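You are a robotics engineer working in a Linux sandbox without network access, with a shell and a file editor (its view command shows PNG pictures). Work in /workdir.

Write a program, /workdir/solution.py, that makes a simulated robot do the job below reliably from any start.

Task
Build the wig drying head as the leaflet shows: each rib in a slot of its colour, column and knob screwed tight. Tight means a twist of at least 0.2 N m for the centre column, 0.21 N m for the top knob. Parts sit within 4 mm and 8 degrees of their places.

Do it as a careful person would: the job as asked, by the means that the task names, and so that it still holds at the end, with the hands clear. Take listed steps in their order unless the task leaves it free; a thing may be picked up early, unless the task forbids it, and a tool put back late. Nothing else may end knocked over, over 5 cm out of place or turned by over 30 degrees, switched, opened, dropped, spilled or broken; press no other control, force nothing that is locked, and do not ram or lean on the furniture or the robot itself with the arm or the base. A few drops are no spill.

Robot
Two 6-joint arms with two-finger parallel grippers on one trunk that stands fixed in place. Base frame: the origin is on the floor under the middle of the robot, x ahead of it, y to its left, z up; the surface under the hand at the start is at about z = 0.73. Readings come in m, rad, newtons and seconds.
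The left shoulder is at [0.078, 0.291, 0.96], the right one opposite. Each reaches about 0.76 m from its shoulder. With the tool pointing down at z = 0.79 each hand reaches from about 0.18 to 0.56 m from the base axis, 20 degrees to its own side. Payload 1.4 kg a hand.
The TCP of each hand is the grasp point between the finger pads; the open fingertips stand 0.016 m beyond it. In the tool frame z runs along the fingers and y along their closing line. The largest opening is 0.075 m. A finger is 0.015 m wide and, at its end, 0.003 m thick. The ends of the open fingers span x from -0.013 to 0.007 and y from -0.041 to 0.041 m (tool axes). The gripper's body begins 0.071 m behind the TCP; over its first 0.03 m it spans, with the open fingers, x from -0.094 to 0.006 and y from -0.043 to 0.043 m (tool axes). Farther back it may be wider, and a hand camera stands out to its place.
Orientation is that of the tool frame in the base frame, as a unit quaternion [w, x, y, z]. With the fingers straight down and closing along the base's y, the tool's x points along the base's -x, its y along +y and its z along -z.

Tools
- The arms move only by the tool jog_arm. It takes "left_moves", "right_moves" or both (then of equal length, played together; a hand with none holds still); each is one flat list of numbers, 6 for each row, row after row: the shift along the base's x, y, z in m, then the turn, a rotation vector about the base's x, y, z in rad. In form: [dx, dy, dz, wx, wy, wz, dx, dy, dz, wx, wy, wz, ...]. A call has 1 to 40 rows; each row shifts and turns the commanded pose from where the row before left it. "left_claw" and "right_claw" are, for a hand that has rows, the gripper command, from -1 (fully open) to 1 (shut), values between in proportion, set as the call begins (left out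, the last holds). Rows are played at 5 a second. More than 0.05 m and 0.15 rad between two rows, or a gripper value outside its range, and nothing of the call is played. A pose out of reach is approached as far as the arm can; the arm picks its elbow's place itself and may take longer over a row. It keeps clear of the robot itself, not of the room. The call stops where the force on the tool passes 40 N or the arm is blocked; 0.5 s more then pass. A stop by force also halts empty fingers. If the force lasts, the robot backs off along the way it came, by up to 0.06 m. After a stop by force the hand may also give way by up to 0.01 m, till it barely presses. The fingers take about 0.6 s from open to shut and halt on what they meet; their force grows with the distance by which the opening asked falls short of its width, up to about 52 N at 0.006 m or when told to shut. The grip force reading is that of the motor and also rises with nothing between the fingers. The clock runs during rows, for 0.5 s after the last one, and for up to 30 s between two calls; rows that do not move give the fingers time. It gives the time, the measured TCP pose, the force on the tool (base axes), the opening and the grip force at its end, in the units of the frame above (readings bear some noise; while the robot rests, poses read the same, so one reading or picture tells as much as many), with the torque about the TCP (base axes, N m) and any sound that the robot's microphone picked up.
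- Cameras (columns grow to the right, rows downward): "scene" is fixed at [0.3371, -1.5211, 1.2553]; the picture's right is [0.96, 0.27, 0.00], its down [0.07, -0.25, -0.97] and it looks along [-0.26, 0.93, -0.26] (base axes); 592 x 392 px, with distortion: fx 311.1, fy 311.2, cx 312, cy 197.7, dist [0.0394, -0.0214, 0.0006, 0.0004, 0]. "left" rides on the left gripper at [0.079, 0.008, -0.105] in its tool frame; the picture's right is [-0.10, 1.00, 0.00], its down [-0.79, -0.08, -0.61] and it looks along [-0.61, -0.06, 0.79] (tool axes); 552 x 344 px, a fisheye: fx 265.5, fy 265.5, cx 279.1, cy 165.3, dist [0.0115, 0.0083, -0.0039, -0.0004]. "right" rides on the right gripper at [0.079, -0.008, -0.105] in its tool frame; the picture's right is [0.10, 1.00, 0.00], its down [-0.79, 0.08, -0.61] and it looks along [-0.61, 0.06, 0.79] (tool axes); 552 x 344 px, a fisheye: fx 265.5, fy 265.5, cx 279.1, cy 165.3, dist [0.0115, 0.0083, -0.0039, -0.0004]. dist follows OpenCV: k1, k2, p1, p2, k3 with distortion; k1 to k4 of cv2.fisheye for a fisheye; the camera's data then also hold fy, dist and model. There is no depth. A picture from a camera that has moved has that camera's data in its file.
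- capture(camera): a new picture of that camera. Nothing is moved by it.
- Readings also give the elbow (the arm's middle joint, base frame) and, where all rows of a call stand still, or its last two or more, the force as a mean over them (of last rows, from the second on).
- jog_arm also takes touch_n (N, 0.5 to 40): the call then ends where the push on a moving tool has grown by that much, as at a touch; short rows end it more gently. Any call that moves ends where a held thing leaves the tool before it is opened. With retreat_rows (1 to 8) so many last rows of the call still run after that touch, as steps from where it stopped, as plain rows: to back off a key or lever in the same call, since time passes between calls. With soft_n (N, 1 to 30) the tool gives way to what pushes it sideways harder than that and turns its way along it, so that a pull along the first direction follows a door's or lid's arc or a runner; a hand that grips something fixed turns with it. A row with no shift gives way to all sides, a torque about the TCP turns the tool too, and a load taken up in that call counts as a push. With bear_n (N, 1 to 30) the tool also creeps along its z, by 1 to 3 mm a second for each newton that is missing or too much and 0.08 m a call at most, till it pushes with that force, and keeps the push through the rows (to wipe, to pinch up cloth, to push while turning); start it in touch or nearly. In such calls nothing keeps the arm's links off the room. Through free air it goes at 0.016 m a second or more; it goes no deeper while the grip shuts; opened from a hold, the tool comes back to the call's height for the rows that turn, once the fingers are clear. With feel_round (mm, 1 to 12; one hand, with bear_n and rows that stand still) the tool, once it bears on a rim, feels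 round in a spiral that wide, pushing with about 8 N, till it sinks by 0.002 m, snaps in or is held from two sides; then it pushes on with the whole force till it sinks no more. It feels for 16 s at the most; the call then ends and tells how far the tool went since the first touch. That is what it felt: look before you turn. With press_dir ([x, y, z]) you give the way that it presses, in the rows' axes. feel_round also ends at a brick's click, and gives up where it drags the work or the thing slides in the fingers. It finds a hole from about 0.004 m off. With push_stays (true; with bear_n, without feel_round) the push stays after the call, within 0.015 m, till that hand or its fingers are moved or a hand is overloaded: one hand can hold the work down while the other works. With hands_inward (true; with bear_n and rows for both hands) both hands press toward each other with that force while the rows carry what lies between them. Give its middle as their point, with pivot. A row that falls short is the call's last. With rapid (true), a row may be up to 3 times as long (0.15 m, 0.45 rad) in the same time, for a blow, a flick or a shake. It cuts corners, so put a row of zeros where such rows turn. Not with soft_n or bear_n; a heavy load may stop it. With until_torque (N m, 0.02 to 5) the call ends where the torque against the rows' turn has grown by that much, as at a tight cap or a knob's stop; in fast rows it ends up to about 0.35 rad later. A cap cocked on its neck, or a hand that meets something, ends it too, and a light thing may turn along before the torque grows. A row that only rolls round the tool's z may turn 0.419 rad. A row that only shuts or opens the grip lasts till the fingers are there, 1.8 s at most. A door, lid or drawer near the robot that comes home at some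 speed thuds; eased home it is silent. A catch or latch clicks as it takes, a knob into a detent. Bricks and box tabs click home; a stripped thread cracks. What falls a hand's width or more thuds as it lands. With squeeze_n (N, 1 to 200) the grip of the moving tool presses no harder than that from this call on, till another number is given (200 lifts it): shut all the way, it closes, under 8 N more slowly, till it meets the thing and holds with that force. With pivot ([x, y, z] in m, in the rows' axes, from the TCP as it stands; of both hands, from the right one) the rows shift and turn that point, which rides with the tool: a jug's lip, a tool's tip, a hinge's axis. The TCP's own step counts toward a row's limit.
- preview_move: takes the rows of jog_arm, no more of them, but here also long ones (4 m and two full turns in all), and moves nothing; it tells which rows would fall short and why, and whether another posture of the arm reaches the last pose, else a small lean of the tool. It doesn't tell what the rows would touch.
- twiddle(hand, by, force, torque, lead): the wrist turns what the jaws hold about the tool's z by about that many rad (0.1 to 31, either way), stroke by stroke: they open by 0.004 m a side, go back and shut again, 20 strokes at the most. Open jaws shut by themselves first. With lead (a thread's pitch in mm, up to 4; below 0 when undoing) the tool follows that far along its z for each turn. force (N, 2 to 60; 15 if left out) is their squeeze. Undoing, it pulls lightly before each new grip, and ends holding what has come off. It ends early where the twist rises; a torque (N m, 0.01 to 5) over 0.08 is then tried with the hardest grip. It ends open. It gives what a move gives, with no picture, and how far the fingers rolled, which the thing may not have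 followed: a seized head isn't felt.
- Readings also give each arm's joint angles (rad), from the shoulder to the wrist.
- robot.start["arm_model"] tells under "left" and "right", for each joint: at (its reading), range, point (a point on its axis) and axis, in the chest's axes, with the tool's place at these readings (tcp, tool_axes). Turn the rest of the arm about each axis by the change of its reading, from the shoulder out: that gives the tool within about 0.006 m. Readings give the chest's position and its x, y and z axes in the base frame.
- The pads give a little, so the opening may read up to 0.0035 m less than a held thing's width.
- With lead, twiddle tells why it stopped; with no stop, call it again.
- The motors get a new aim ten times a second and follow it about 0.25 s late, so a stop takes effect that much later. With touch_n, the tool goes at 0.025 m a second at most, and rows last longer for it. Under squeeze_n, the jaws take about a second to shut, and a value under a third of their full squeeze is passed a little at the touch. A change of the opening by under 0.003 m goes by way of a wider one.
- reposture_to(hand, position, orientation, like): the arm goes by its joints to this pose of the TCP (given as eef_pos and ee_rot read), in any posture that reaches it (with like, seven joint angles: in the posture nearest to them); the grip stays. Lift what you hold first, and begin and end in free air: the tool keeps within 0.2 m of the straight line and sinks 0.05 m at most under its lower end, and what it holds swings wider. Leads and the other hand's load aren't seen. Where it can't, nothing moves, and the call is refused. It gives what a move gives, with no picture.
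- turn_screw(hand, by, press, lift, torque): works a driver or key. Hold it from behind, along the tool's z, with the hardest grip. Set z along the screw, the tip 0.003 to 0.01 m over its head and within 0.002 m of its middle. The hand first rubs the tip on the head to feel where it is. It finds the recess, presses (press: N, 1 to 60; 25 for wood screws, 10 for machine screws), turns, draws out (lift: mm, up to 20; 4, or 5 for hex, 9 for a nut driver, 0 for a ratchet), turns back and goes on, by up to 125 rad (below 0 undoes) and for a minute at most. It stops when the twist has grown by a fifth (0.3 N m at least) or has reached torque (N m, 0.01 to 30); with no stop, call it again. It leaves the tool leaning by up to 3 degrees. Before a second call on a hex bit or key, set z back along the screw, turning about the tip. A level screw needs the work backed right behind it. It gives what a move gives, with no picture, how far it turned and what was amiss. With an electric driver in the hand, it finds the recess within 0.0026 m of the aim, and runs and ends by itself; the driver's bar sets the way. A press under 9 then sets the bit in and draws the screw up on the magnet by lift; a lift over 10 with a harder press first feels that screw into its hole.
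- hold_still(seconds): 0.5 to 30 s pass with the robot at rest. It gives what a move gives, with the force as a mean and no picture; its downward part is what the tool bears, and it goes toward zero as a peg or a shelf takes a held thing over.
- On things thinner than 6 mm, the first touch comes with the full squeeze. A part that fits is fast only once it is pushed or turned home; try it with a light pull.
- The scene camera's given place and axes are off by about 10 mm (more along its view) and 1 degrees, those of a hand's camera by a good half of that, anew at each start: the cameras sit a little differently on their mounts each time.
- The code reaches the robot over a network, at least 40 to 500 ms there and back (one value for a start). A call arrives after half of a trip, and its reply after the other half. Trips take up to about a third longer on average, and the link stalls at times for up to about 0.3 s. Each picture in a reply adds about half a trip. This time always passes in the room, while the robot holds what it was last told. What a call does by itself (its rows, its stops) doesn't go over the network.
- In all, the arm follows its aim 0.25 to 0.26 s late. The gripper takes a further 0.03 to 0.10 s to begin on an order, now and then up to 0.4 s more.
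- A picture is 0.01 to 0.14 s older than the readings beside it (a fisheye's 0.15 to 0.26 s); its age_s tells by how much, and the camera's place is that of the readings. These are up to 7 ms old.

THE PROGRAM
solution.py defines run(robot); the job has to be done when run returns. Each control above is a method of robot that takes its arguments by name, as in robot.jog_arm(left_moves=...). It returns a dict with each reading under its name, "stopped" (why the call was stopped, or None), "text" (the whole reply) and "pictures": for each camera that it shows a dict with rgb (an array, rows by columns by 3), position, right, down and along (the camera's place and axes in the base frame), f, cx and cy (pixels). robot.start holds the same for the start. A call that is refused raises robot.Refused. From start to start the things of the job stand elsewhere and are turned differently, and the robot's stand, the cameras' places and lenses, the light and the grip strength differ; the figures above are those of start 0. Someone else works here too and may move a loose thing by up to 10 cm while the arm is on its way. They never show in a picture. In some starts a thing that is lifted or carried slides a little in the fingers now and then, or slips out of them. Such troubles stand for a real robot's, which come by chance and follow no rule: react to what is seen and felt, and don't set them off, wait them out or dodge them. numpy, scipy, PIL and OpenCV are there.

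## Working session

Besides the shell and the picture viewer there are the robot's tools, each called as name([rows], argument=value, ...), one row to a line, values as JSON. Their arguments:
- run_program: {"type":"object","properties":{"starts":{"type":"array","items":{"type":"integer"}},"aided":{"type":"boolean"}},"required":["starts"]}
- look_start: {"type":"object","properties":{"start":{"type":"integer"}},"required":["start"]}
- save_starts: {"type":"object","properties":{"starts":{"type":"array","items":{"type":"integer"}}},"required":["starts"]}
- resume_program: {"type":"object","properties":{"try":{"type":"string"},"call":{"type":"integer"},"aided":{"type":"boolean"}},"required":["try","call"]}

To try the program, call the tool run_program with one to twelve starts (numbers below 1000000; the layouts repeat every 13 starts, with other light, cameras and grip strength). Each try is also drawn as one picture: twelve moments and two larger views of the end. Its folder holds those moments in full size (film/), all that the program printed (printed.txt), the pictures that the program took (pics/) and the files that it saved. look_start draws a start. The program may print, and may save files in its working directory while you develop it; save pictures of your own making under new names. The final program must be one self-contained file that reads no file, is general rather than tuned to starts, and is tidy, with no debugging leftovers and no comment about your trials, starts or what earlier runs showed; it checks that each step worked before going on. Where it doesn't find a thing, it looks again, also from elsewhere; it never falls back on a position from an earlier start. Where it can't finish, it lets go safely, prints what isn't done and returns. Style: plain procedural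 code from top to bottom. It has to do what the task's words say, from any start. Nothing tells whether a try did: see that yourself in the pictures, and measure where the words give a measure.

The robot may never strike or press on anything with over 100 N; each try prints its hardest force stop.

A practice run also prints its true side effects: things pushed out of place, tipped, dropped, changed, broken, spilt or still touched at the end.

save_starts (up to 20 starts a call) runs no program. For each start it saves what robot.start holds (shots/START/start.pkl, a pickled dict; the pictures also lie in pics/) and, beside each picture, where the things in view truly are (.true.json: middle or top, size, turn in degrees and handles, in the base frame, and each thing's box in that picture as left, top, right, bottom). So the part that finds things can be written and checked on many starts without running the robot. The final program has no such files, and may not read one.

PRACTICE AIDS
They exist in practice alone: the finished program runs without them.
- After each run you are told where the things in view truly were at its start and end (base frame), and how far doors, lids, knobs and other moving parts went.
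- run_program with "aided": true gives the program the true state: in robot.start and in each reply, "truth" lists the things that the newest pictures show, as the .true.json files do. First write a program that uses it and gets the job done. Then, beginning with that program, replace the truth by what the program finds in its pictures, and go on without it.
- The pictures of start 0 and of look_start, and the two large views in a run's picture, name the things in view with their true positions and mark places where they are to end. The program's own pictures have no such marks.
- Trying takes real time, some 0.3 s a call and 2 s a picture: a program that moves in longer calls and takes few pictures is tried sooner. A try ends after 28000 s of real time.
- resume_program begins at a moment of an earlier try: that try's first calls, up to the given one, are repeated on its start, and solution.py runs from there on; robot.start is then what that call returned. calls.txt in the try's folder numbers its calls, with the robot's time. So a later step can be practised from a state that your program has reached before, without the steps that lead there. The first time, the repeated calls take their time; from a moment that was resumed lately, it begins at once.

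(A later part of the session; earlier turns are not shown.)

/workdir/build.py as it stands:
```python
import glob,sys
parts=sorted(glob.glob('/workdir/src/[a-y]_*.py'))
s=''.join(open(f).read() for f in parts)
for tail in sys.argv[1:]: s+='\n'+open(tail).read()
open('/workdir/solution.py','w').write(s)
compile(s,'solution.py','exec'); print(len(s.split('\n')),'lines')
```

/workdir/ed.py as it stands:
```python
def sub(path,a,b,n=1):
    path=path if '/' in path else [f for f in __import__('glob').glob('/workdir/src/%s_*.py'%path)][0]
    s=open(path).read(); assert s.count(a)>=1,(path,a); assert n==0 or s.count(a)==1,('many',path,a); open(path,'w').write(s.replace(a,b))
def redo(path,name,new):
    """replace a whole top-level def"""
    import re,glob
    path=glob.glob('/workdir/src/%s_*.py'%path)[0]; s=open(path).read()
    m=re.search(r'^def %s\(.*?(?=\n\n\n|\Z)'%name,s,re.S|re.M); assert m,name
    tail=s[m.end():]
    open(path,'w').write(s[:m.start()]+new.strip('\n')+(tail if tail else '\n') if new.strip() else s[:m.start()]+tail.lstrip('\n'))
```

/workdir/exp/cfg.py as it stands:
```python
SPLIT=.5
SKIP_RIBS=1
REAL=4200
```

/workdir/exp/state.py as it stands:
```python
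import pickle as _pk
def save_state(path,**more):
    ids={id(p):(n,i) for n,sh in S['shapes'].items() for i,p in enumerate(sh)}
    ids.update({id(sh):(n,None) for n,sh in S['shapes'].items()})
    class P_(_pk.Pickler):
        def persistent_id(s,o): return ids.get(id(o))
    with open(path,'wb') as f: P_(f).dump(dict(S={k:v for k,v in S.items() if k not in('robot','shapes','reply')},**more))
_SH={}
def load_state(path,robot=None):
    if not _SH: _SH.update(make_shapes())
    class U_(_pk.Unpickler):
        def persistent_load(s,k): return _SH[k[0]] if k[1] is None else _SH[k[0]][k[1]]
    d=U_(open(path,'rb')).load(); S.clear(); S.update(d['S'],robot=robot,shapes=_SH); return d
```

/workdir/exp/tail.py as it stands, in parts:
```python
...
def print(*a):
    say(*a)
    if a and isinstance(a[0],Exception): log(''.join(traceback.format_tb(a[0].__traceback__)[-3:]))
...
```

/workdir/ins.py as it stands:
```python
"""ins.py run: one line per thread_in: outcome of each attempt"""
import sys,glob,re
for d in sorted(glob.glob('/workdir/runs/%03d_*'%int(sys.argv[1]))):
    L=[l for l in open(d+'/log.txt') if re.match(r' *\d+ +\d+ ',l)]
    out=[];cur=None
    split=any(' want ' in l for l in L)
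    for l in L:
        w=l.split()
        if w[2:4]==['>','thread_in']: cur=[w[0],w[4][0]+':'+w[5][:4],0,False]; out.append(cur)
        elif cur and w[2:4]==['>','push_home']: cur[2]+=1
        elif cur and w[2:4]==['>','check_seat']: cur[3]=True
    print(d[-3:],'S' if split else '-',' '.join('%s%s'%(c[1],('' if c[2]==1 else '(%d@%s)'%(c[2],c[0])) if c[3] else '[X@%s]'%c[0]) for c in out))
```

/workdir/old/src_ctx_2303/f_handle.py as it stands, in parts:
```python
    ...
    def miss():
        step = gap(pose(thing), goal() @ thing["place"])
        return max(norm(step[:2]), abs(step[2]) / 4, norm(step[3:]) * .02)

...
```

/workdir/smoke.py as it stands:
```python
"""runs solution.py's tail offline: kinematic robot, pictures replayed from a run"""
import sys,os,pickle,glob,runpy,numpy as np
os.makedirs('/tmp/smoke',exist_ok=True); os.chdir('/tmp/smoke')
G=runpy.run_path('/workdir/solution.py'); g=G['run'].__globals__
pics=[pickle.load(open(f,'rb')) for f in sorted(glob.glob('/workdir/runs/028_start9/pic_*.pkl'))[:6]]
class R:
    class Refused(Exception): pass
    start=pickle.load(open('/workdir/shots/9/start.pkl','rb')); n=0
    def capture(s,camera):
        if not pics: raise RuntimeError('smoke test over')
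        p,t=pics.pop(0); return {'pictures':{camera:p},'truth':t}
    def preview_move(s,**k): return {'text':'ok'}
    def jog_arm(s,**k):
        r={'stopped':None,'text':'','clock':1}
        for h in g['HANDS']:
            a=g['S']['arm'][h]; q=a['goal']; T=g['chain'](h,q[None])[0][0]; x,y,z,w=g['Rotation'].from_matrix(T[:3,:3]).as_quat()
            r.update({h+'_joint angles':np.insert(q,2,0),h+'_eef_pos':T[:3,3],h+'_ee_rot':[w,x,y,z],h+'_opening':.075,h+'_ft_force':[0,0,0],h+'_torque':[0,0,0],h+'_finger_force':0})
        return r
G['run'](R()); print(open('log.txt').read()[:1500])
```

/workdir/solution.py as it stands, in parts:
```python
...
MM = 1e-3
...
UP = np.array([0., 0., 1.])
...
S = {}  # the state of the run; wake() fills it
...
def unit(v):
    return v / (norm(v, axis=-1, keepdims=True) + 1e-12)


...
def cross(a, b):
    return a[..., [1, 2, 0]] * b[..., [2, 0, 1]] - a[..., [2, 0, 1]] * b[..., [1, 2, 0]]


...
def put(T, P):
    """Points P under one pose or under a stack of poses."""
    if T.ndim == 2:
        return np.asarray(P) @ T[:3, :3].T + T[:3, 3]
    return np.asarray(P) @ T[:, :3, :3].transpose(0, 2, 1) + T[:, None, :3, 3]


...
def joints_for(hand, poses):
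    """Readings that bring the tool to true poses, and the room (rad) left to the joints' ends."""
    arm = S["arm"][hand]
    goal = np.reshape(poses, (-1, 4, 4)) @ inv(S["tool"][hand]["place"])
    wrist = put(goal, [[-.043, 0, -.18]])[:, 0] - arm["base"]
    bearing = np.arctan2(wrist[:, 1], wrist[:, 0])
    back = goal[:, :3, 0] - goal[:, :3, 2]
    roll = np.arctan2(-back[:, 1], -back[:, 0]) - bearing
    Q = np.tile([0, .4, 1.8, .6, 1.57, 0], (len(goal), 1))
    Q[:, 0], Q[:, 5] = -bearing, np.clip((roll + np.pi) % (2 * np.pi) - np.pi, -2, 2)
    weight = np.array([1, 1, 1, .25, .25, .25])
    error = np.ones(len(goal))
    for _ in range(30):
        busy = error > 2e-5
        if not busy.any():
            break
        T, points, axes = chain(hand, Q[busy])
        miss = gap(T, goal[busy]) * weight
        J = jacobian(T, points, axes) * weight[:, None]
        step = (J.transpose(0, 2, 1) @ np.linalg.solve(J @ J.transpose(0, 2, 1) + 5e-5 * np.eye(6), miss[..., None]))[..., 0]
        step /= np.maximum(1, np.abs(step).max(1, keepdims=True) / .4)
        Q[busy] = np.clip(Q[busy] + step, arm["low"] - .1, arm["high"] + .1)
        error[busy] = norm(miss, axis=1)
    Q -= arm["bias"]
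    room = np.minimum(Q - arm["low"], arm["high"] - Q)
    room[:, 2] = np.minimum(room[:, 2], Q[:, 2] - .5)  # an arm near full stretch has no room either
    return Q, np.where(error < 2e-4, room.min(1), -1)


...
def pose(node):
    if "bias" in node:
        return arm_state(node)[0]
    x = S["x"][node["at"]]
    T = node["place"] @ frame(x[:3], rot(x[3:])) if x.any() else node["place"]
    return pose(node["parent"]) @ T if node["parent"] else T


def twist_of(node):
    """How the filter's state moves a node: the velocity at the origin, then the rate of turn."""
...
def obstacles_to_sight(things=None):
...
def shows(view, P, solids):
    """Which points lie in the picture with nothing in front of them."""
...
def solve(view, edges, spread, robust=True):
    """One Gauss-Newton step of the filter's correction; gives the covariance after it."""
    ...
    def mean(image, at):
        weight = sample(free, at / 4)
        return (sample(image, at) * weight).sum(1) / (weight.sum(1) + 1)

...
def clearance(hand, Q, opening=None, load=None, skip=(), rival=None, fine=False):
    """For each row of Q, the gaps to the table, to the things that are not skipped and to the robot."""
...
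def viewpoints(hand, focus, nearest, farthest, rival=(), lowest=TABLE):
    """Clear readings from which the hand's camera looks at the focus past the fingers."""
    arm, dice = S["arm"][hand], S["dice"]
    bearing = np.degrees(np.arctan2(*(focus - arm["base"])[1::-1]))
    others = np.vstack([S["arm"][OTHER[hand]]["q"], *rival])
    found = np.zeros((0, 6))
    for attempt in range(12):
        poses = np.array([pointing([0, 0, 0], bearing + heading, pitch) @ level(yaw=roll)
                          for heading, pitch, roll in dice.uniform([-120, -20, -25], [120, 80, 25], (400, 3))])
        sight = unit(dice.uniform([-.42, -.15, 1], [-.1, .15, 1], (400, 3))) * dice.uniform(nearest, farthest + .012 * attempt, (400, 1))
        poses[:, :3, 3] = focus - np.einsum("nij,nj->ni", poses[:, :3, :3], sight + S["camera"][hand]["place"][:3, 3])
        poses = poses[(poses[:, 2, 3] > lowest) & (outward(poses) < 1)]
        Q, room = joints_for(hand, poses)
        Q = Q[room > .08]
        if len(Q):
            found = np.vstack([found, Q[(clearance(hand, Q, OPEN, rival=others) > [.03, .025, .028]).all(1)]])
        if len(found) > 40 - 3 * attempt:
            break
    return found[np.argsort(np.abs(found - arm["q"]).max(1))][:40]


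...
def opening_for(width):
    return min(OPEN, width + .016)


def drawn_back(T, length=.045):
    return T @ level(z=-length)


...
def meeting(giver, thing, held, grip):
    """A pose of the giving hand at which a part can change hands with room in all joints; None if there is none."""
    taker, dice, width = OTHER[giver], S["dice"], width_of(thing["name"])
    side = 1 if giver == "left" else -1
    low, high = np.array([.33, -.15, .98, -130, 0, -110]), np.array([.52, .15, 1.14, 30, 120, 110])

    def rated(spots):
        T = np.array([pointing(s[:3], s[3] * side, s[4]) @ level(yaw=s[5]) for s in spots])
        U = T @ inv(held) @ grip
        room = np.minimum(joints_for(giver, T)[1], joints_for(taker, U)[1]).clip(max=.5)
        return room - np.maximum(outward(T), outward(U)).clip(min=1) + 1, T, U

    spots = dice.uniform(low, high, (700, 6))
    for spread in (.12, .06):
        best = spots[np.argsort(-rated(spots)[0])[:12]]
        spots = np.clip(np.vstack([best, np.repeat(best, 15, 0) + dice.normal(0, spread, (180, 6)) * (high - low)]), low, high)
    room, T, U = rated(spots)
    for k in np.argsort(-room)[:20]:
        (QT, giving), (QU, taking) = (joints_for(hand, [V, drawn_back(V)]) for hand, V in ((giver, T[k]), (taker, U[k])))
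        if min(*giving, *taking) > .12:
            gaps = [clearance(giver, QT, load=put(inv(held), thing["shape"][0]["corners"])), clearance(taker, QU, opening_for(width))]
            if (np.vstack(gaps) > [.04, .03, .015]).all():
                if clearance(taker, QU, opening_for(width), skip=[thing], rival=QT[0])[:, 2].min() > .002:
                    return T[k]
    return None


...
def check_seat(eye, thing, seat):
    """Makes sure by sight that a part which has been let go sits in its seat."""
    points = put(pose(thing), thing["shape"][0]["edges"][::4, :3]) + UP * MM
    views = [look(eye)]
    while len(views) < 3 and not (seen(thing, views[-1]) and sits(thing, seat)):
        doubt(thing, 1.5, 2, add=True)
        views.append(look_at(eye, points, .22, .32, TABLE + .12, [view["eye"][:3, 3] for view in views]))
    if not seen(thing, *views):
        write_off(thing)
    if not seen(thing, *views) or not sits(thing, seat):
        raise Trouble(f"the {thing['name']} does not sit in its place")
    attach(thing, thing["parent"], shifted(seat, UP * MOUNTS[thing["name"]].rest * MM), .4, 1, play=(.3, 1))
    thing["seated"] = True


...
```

```bash
cd /workdir && cat src/b_*.py
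```

```text
# ---------------------------------------------------------------- pictures

# log(red / green) and log(blue / green) against the table's colour, and their spread
CHROMA = {"teal": (-.85, .2, .4), "purple": (.22, .68, .24), "pink": (.62, .53, .24), "yellow": (.1, -.7, .3),
          "wood": (.18, -.19, .12), "white": (-.05, .15, .13), "black": (-.07, .19, .2)}


def blind_view(hand):
    """A hand camera's view as the filter expects it, without a picture."""
    return dict(S["lens"][hand], eye=pose(S["camera"][hand]))


def view_of(hand, picture):
    soft = cv2.GaussianBlur((picture["rgb"].astype(np.float32) / 255) ** 2.2, (0, 0), .6)
    view = dict(blind_view(hand), light=soft)
    if hand not in S["table_colour"]:
        spots = np.array([(x, y, TABLE) for x in np.arange(.3, .62, .01) for y in np.arange(-.15, .3, .01)])
        spots = spots[shows(view, spots, obstacles_to_sight())]
        S["table_colour"][hand] = np.median(sample(soft, project(view, spots)), 0) ** (1 / 2.2) + .01
    view["tint"] = np.log((soft ** (1 / 2.2) + .01) / S["table_colour"][hand])
    return view


def bend(view, angle):
    return np.polyval(list(view["k"][::-1]) + [1], angle * angle)


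def project(view, P):
    X = (P - view["eye"][:3, 3]) @ view["eye"][:3, :3]
    r = np.hypot(X[..., 0], X[..., 1]) + 1e-12
    angle = np.arctan2(r, X[..., 2])
    return X[..., :2] * (angle * bend(view, np.minimum(angle, 1.3)) / r)[..., None] * view["f"] + view["centre"]


def rays(view, uv):
    m = (uv - view["centre"]) / view["f"]
    angle = bent = norm(m, axis=-1) + 1e-12
    for _ in range(6):
        angle = bent / bend(view, angle)
    return np.c_[m * (np.sin(angle) / bent)[:, None], np.cos(angle)] @ view["eye"][:3, :3].T



def in_picture(view, uv):
    return ((uv > 3) & (uv < view["size"] - 4)).all(-1) & (norm((uv - view["centre"]) / view["f"], axis=-1) < 1.08)


def sample(image, uv):
    n = uv.size // 2
    m = np.zeros((n // 500 + 1, 500, 2), np.float32)
    m.reshape(-1, 2)[:n] = uv.reshape(-1, 2)
    values = cv2.remap(image, m, None, cv2.INTER_LINEAR, borderMode=cv2.BORDER_REPLICATE)
    return values.reshape((-1,) + image.shape[2:])[:n].reshape(uv.shape[:-1] + image.shape[2:])


def likeness(view, colour):
    """How much each pixel looks like the colour, from 0 to 1."""
    if colour not in view:
        tint = view["tint"]
        bright = np.exp(tint.mean(2))
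        red, blue = tint[..., 0] - tint[..., 1], tint[..., 2] - tint[..., 1]
        if colour == "any":
            like = np.ones_like(bright)
        elif colour == "table":
            like = np.exp(-np.hypot(red / .12, blue / .075) ** 4) * np.clip((bright - .25) / .15, 0, 1)
        else:
            off = np.hypot(red - CHROMA[colour][0], blue - CHROMA[colour][1]) / CHROMA[colour][2]
            lit = {"black": (.75 - bright) / .25, "white": (bright - .42) / .12}.get(colour, (bright - .08) / .12)
            like = np.exp(-(off / 1.5) ** 4) * np.clip(lit, 0, 1) * (1 - likeness(view, "table"))
        view[colour] = like.astype(np.float32)
    return view[colour]


TRUNK = hull([(x, y, z) for x in (-60, 165) for y in (-430, 430) for z in (795, 850)])


def obstacles_to_sight(things=None):
    solids = [(np.eye(4), TRUNK)]
    for hand in HANDS:
        T = pose(S["tool"][hand])
        solids += [(T, p) for p in gripper_shape(S["arm"][hand]["opening"])[1]]
    for thing in S["things"] if things is None else things:
        solids += [(pose(thing), p) for p in thing["shape"] if "planes" in p]
    return solids


def shows(view, P, solids):
    """Which points lie in the picture with nothing in front of them."""
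    eye = view["eye"][:3, 3]
    seen = in_picture(view, project(view, P))
    middles = np.array([put(T, piece["middle"]) for T, piece in solids]) - eye
    radii = np.array([piece["radius"] for _, piece in solids])
    ahead = np.clip(unit(P - eye) @ middles.T, 0, norm(P - eye, axis=1)[:, None])
    close = (middles ** 2).sum(1) - 2 * ahead * (unit(P - eye) @ middles.T) + ahead ** 2 < radii ** 2
    for (T, piece), near in zip(solids, close.T):
        k = np.flatnonzero(seen & near)
        if not len(k):
            continue
        back = inv(T)
        Q, e, planes = put(back, P[k]), put(back, eye), piece["planes"]
        a, b = Q @ planes[:, :3].T + planes[:, 3], planes[:, :3] @ e + planes[:, 3]
        t = a / np.where(a == b, 1e-12, a - b)
        enter = np.maximum(np.where(b <= a, t, 0).max(1, initial=0), .002 / norm(e - Q, axis=1))
        leave = np.where(b > a, t, 1).min(1, initial=1)
        hit = enter < leave
        if hit.any() and "grid" in piece:
            steps = int(((leave - enter) * norm(e - Q, axis=1))[hit].max() / .002) + 2
            along = np.linspace(enter[hit], leave[hit], steps, axis=1)[..., None]
            hit[hit] = (distance(piece, Q[hit, None] + along * (e - Q[hit, None])) <= 0).any(1)
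        seen[k[hit]] = False
    return seen


def in_sight(view, thing):
    """The share of a thing that nothing else hides."""
    others = [t for t in S["things"] if not rides_on(t, thing)]
    return shows(view, put(pose(thing), thing["shape"][0]["edges"][::4, :3]) + UP * MM, obstacles_to_sight(others)).mean()


def outline(view, node, shape, solids):
    """The points of a shape's edges that the view should show, with their normals in the picture."""
    T = pose(node)
    eye = put(inv(T), view["eye"][:3, 3])
    rows, colours = [], []
    for piece in (p for p in shape if "edges" in p):
        edges = [piece["edges"]]
        for a, b in piece["walls"]:
            for s in (-1, 1):
                t = np.arctan2(eye[1], eye[0]) + s * np.arccos(min(1, a[0] / np.hypot(*eye[:2])))
                n = np.array([np.cos(t), np.sin(t), 0])
                edges.append(line(n * a[0] + UP * a[1], n * b[0] + UP * b[1], n, n))
        rows += edges
        colours += [piece["colour"]] * sum(map(len, edges))
    E = np.vstack(rows)
    P, n1, n2 = E[:, :3], E[:, 6:9], E[:, 9:12]
    far = norm(eye - P, axis=1)
    facing = np.c_[(n1 * (eye - P)).sum(1), (n2 * (eye - P)).sum(1)] / far[:, None]
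    face_px = np.where(facing > 0, facing * E[:, 12:] / far[:, None] * view["f"][0], 99).min(1)
    plain = (n1 == n2).all(1)
    crease = (facing > 0).all(1) & ~plain
    weight = np.select([plain, crease, (facing > 0).any(1)], [1, .5 * (face_px > 3), np.where(face_px > 2.5, 1, .4)])
    uv = project(view, put(T, P))
    along = project(view, put(T, P + E[:, 3:6] * MM)) - uv
    outside = put(T, P + unit(n1 + n2) * .6 * MM)
    normal = unit(along)[:, ::-1] * [1, -1]
    normal *= np.sign(((project(view, outside) - uv) * normal).sum(1))[:, None]
    keep = (weight > 0) & (norm(along, axis=1) * far > .25 * MM * view["f"][0])
    weight = weight * np.minimum(1, norm(along, axis=1) * 1.5)  # points that crowd together count less
    keep[keep] = shows(view, outside[keep], solids)
    return dict(node=node, P=P[keep], normal=normal[keep], weight=weight[keep], colour=np.array(colours)[keep],
                crease=crease[keep], rim=(~crease & (np.array(colours) == colours[0]))[keep])


def own_colour(view, edge, uv):
    """The likeness of pixels uv (one row for each edge point) to the colour of that point."""
    like = np.zeros(uv.shape[:-1])
    for colour in set(edge["colour"]):
        k = edge["colour"] == colour
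        like[k] = sample(likeness(view, colour), uv[k])
    return like


def filling(view, edge, shifts):
    """For shifts of an outline in the picture: how much more its colours show inside it than outside."""
    k = np.flatnonzero(edge["rim"])[::1 + edge["rim"].sum() // 120]
    uv = project(view, put(pose(edge["node"]), edge["P"][k]))
    score = np.zeros(len(shifts))
    for depth in (-3.5, -1.2, 1.2, 3.5) if len(k) else ():
        at = (uv + depth * edge["normal"][k])[:, None] + shifts
        score -= np.sign(depth) * own_colour(view, dict(colour=edge["colour"][k]), at).mean(0) / 2
    return score


def match_roughly(view, edge, reach):
    """Aims an outline's middle at the shift in the picture at which its colours fill it best."""
    steps = np.linspace(-reach, reach, 2 * int(np.clip(reach / 1.5, 1, 30)) + 1)
    shifts = np.stack(np.meshgrid(steps, steps), -1).reshape(-1, 2)
    score = filling(view, edge, shifts) * (1 - .15 * (shifts ** 2).sum(1) / reach ** 2)
    P = np.tile(edge["P"].sum(0) / max(len(edge["P"]), 1), (2, 1))
    return dict(node=edge["node"], P=P, normal=np.eye(2), weight=np.ones(2), good=1, score=score.max(),
                hit=project(view, put(pose(edge["node"]), P)) + shifts[np.argmax(score)])


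def match(view, edge, reach):
    """Aims each point of an outline at the best step in colour along its normal."""
    uv, n = project(view, put(pose(edge["node"]), edge["P"])), edge["normal"]
    steps = np.arange(-reach - 1.5, reach + 1.6, .5)
    at = uv[:, None] + steps[:, None] * n[:, None]
    light = sum(sample(view["light"], at + k * n[:, None, ::-1] * [.7, -.7]) for k in (-1, 0, 1)) / 3
    jump = norm(light[:, 4:] - light[:, :-4], axis=-1)
    peak = (jump[:, 1:-1] >= jump[:, :-2]) & (jump[:, 1:-1] > jump[:, 2:])
    a, b = light[:, 5:-1], light[:, 1:-5]
    contrast = (norm(a - b, axis=-1) / ((a + b).mean(-1) + .006)) ** 2
    inside, outside = (own_colour(view, edge, at[:, 3:-3] + side * n[:, None]) for side in (-1.8, 1.8))
    change = (inside - outside).clip(0) * ~edge["crease"][:, None]
    good = peak * contrast / (contrast + .058 - .05 * change) * (.1 + .6 * inside + .3 * change)
    i, k = np.arange(len(uv)), np.argmax(good * np.exp(-.5 * (steps[3:-3] / reach) ** 2), 1)
    before, top, after = jump[i, k], jump[i, k + 1], jump[i, k + 2]
    fine = .25 * (before - after) / np.minimum(before - 2 * top + after, -1e-6) * peak[i, k]
    edge["hit"], edge["good"] = uv + (steps[3:-3][k] + fine)[:, None] * n, good[i, k]


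def sensitivity(view, edge):
    """An outline's pixels, and how the filter's state moves them along their normals."""
    P = put(pose(edge["node"]), edge["P"])
    uv = project(view, P)
    if "slope" not in edge:
        slope = ((project(view, P[:, None] + np.eye(3) * 1e-5) - uv[:, None]) * edge["normal"][:, None]).sum(2) / 1e-5
        edge.update(slope=np.c_[slope, cross(P, slope)], twist=twist_of(edge["node"]) - twist_of(S["camera"][view["hand"]]))
    return uv, edge["slope"], edge["twist"]


def solve(view, edges, spread, robust=True):
    """One Gauss-Newton step of the filter's correction; gives the covariance after it."""
    H, g = np.zeros_like(S["P"]), np.zeros_like(S["x"])
    for edge in edges:
        uv, J, twist = sensitivity(view, edge)
        miss = edge["miss"] = ((uv - edge["hit"]) * edge["normal"]).sum(1)
        w = edge["weight"] * edge["good"] / (1 + robust * (miss / spread) ** 2) ** 2 / spread ** 2
        w /= 1 + edge["weight"].sum() / 60  # errors of the model are shared by neighbouring points
        weighed = J.T * w
        weighed -= np.outer(weighed.sum(1), w) / (w.sum() + 1 / .15 ** 2)  # blur may swell a whole outline
        H += twist.T @ (weighed @ J) @ twist
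        g += twist.T @ (weighed @ miss)
    P = np.linalg.solve(np.eye(len(g)) + S["P"] @ H, S["P"])
    S["x"] = P @ (H @ S["x"] - g)
    view["eye"] = pose(S["camera"][view["hand"]])
    return P


def fit(view, nodes, widest=90, guess=0):
    """Fits the nodes' outlines to the view. Gives them, the filter's correction and its covariance."""
    hand = view["hand"]
    S["x"] = 0 * S["x"] + guess
    view["eye"] = pose(S["camera"][hand])

    def outlines():
        solids = obstacles_to_sight()
        load = [(np.eye(4), TRUNK)] + [(pose(t), t["shape"][0]) for t in S["things"] if t is S["held"][hand]]
        found = [outline(view, n, n["shape"], solids) if "shape" in n else
                 outline(view, n, gripper_shape(S["arm"][hand]["opening"])[0], load) for n in nodes]
        return [e for e in found if e["weight"].sum() > 6]

    def unsure(edge):
        _, J, twist = sensitivity(view, edge)
        return np.sqrt(((J @ (twist @ P @ twist.T)) * J).sum(1).mean())

    edges, rough, P = outlines(), [], S["P"]
    for edge in sorted(edges, key=lambda e: ("shape" in e["node"], -e["weight"].sum())):
        if unsure(edge) > 2.2:
            middle = match_roughly(view, edge, min(3.5 * unsure(edge), widest))
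            rough += [middle] * int(middle["score"] > .2)
            P = solve(view, rough, 1.5, robust=False)
    edges = outlines() if rough else edges
    wide = [10] * int(max(map(unsure, edges), default=0) > 3)
    for reach in wide + [6, 4, 2.5, 2]:
        if reach == 2.5:
            edges = outlines()
        for edge in edges:
            match(view, edge, reach)
        for _ in range(2):
            P = solve(view, edges, max(.6, .4 * reach - .3))
    for edge in edges:
        rim = edge["weight"] * edge["rim"] + 1e-9
        edge["support"] = np.average(np.minimum(edge["good"] * 2, 1) * (np.abs(edge["miss"]) < 1.2), weights=rim)
    worth = sum(np.sum(e["weight"] * e["good"] * np.exp(-e["miss"] ** 2)) / np.sqrt(e["weight"].sum()) for e in edges)
    result = dict(edges=edges, x=S["x"], P=P, worth=worth, view=view)
    S["x"] = 0 * S["x"]
    view["eye"] = pose(S["camera"][hand])
    return result


def leak(view, edge):
    """How much of a thing's colour shows just outside its fitted outline, where there should be none."""
    heights = edge["hit"] @ edge["normal"].T
    outermost = edge["rim"] & (np.diag(heights) > heights.max(0) - 3)
    return own_colour(view, edge, edge["hit"] + 5 * edge["normal"])[outermost].sum() / max(outermost.sum(), 1)


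def foresee(hand, nodes):
    """The filter's covariance as it would be after a look at the nodes."""
    view, solids = blind_view(hand), obstacles_to_sight()
    edges = [outline(view, node, node["shape"], solids) for node in nodes]
    for edge in edges:
        edge.update(hit=project(view, put(pose(edge["node"]), edge["P"])), good=.7)
    return solve(view, [e for e in edges if e["weight"].sum() > 6], .6)


def accept(result):
    """Takes a fit over into the nodes, and notes in them how well the view bore them out."""
    for node in S["nodes"]:
        x = result["x"][node["at"]]
        if "bias" in node:
            node["bias"] = node["bias"] + x
        else:
            node["place"] = node["place"] @ frame(x[:3], rot(x[3:]))
    for edge in result["edges"]:
        edge["node"]["support"] = edge["support"]
    S["P"] = (result["P"] + result["P"].T) / 2
    result["view"]["eye"] = pose(S["camera"][result["view"]["hand"]])


def find_fingers(view):
    """Learns from the fingers how a hand's camera sits on its mount."""
    hand = view["hand"]
    guesses = np.zeros((5, len(S["x"])))
    guesses[:, S["camera"][hand]["at"].start + 2] = np.linspace(-.012, .012, 5)
    accept(max((fit(view, [S["tool"][hand]], guess=g) for g in guesses), key=lambda result: result["worth"]))


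def believe(view):
    """Corrects the filter by a view; where things fit badly, tries again with more doubt about them."""
    tool = S["tool"][view["hand"]]
    for thing in S["things"]:
        thing["support"] = None
    result = fit(view, [tool] + S["things"])
    poor = [e["node"] for e in result["edges"]
            if e["support"] < .55 and e["weight"].sum() > 25 and "shape" in e["node"]]
    if poor:
        sure = S["P"].copy()
        doubt(tool, 3, .6, add=True)
        for thing in poor:
            doubt(thing, *thing["play"], add=True)
        again = fit(view, [tool] + S["things"])
        if again["worth"] > result["worth"] + .8:
            result = again
        else:
            S["P"] = sure
    for edge in result["edges"]:
        edge["node"]["support"] = edge["support"]
    unseen = [e for e in result["edges"] if e["support"] <= .3]
    if unseen:
        result = fit(view, [e["node"] for e in result["edges"] if e["support"] > .3])
    accept(result)
    return result["edges"] + unseen


def backing(edges, thing):
    """How well fitted outlines bear out a thing and all that it carries; None if they show too little of it."""
    family = [e for e in edges if rides_on(e["node"], thing)]
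    weights = [e["weight"].sum() for e in family]
    return np.average([e["support"] for e in family], weights=weights) if family else None
```

```bash
cd /workdir && awk 'length>120{print FILENAME":"FNR": "length}' src/*.py; python3 - <<'E'
from ed import *
sub('b','''view["eye"][:3, :3].T



def in_picture''','''view["eye"][:3, :3].T


def in_picture''')
sub('a','''        step = (J.transpose(0, 2, 1) @ np.linalg.solve(J @ J.transpose(0, 2, 1) + 5e-5 * np.eye(6), miss[..., None]))[..., 0]
''','''        JT = J.transpose(0, 2, 1)
        step = (JT @ np.linalg.solve(J @ JT + 5e-5 * np.eye(6), miss[..., None]))[..., 0]
''')
sub('b','''    return shows(view, put(pose(thing), thing["shape"][0]["edges"][::4, :3]) + UP * MM, obstacles_to_sight(others)).mean()
''','''    points = put(pose(thing), thing["shape"][0]["edges"][::4, :3]) + UP * MM
    return shows(view, points, obstacles_to_sight(others)).mean()
''')
sub('b','''        edge.update(slope=np.c_[slope, cross(P, slope)], twist=twist_of(edge["node"]) - twist_of(S["camera"][view["hand"]]))
''','''        twist = twist_of(edge["node"]) - twist_of(S["camera"][view["hand"]])
        edge.update(slope=np.c_[slope, cross(P, slope)], twist=twist)
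''')
sub('d','''        sight = unit(dice.uniform([-.42, -.15, 1], [-.1, .15, 1], (400, 3))) * dice.uniform(nearest, farthest + .012 * attempt, (400, 1))
''','''        sight = unit(dice.uniform([-.42, -.15, 1], [-.1, .15, 1], (400, 3)))
        sight *= dice.uniform(nearest, farthest + .012 * attempt, (400, 1))
''')
sub('f','''        spots = np.clip(np.vstack([best, np.repeat(best, 15, 0) + dice.normal(0, spread, (180, 6)) * (high - low)]), low, high)
''','''        nearby = np.repeat(best, 15, 0) + dice.normal(0, spread, (180, 6)) * (high - low)
        spots = np.clip(np.vstack([best, nearby]), low, high)
''')
sub('f','''        (QT, giving), (QU, taking) = (joints_for(hand, [V, drawn_back(V)]) for hand, V in ((giver, T[k]), (taker, U[k])))
        if min(*giving, *taking) > .12:
            gaps = [clearance(giver, QT, load=put(inv(held), thing["shape"][0]["corners"])), clearance(taker, QU, opening_for(width))]
''','''        QT, giving = joints_for(giver, [T[k], drawn_back(T[k])])
        QU, taking = joints_for(taker, [U[k], drawn_back(U[k])])
        if min(*giving, *taking) > .12:
            load = put(inv(held), thing["shape"][0]["corners"])
            gaps = [clearance(giver, QT, load=load), clearance(taker, QU, opening_for(width))]
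''')
E
echo; awk 'length>120{print FILENAME":"FNR": "length}' src/*.py; python3 build.py; python3 -m pyflakes solution.py 2>&1 | head; python3 - <<'E'
import re,ast
s=open('/workdir/solution.py').read()
t=ast.parse(s)
for n in t.body:
    names=[n.name] if isinstance(n,(ast.FunctionDef,ast.ClassDef)) else [x.id for x in getattr(n,'targets',[]) if isinstance(x,ast.Name)]
    for m in names:
        if len(re.findall(r'\b%s\b'%m,s))<2: print('unused',m)
E
```

```text
src/a_base.py:285: 125
src/b_vision.py:118: 122
src/b_vision.py:210: 124
src/d_motion.py:339: 137
src/f_handle.py:101: 127
src/f_handle.py:104: 121
src/f_handle.py:106: 134

2158 lines
python3.13: No module named pyflakes
```

```bash
cd /workdir && (time python3 fake.py 1 | grep -v "^   [twp]" | tail -30) 2>&1
```

```text
1 dish cpu 11.1 sim 47
      way 0.6 s 4
1 foot cpu 1.2 sim 22
1 sleeve cpu 6.4 sim 30
1 hub cpu 11.9 sim 36
1 column cpu 8.4 sim 32
   stroke left [  72 -144] 0
the column is tight: 0.42 N m
1 screw column cpu 5.5 sim 118
      way 1.6 s 2
1 rib cpu 17.5 sim 57
      way 1.3 s 5
1 rib cpu 19.3 sim 50
1 rib cpu 13.4 sim 45
1 rib cpu 15.3 sim 41
1 rib cpu 9.4 sim 34
      way 3.5 s 3
1 rib cpu 14.0 sim 37
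      way 3.3 s 3
      way 1.8 s 3
1 rib cpu 15.3 sim 36
1 rib cpu 8.0 sim 30
1 crown cpu 8.3 sim 33
      way 1.9 s 3
1 knob cpu 10.4 sim 38
   stroke left [  72 -144] 0
the knob is tight: 0.42 N m
1 screw knob cpu 5.1 sim 114
[]
total 1 cpu 183 sim 805 calls 343 looks 134

real	3m4.804s
user	3m0.838s
sys	0m0.763s
```

```bash
cd /workdir && python3 ins.py 35 | tail -40
```

```text
120 - l:dish
121 - l:dish
122 - l:dish
123 - l:dish l:slee r:hub r:colu l:pink l:purp l:yell l:purp l:purp l:yell l:pink l:purp r:crow l:knob
124 S r:dish l:slee r:hub r:colu l:pink l:purp l:yell l:purp l:purp(2@400) l:yell l:pink l:purp r:crow(2@533) l:knob
125 - l:dish l:slee r:hub r:colu l:pink l:purp l:yell l:purp l:purp l:pink l:purp l:yell r:crow l:knob
126 - l:dish l:slee r:hub r:colu l:pink l:purp l:yell l:purp l:purp l:pink l:purp l:yell r:crow l:knob(5@525)
127 - l:dish
128 - l:dish
129 S l:dish l:slee r:hub[X@129] r:hub[X@188] r:hub[X@246] r:hub[X@304] r:hub[X@362] r:hub[X@420] r:hub[X@479] r:hub[X@537]
130 - l:dish l:slee r:hub r:colu l:pink l:purp l:yell l:purp l:purp l:yell l:pink l:purp r:crow l:knob
131 S l:dish l:slee r:hub r:colu l:pink l:purp l:yell l:purp l:purp l:purp l:yell l:pink r:crow l:knob
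```

```bash
cd /workdir && python3 build.py exp/tail.py && python3 smoke.py | head
```

```text
2267 lines
21 ~~~~~~^^^^^
  File "/workdir/smoke.py", line 10, in capture
    if not pics: raise RuntimeError('smoke test over')
                 ^^^^^^^^^^^^^^^^^^^^^^^^^^^^^^^^^^^^^
RuntimeError: smoke test over

   2    1     jog_arm l 3 [ 260.  190. 1020.] F [0 0 0] op 75.0   
   3    1 look l fing 81 | missing hub holder column crown knob
   5    1     jog_arm l 7 [ 268.9  440.9 1018.3] F [0 0 0] op 75.0   
   6    1 look l fing 79; foot 98 e[-1 -9 -0]; dish 100 e[-2 -5 -0]; hold 72 e[ 0 -5 -0]; slee 72 e[ 1 -5 -0]; pu9; ye8; pi9; pu9 | missing hub holder column crown
```

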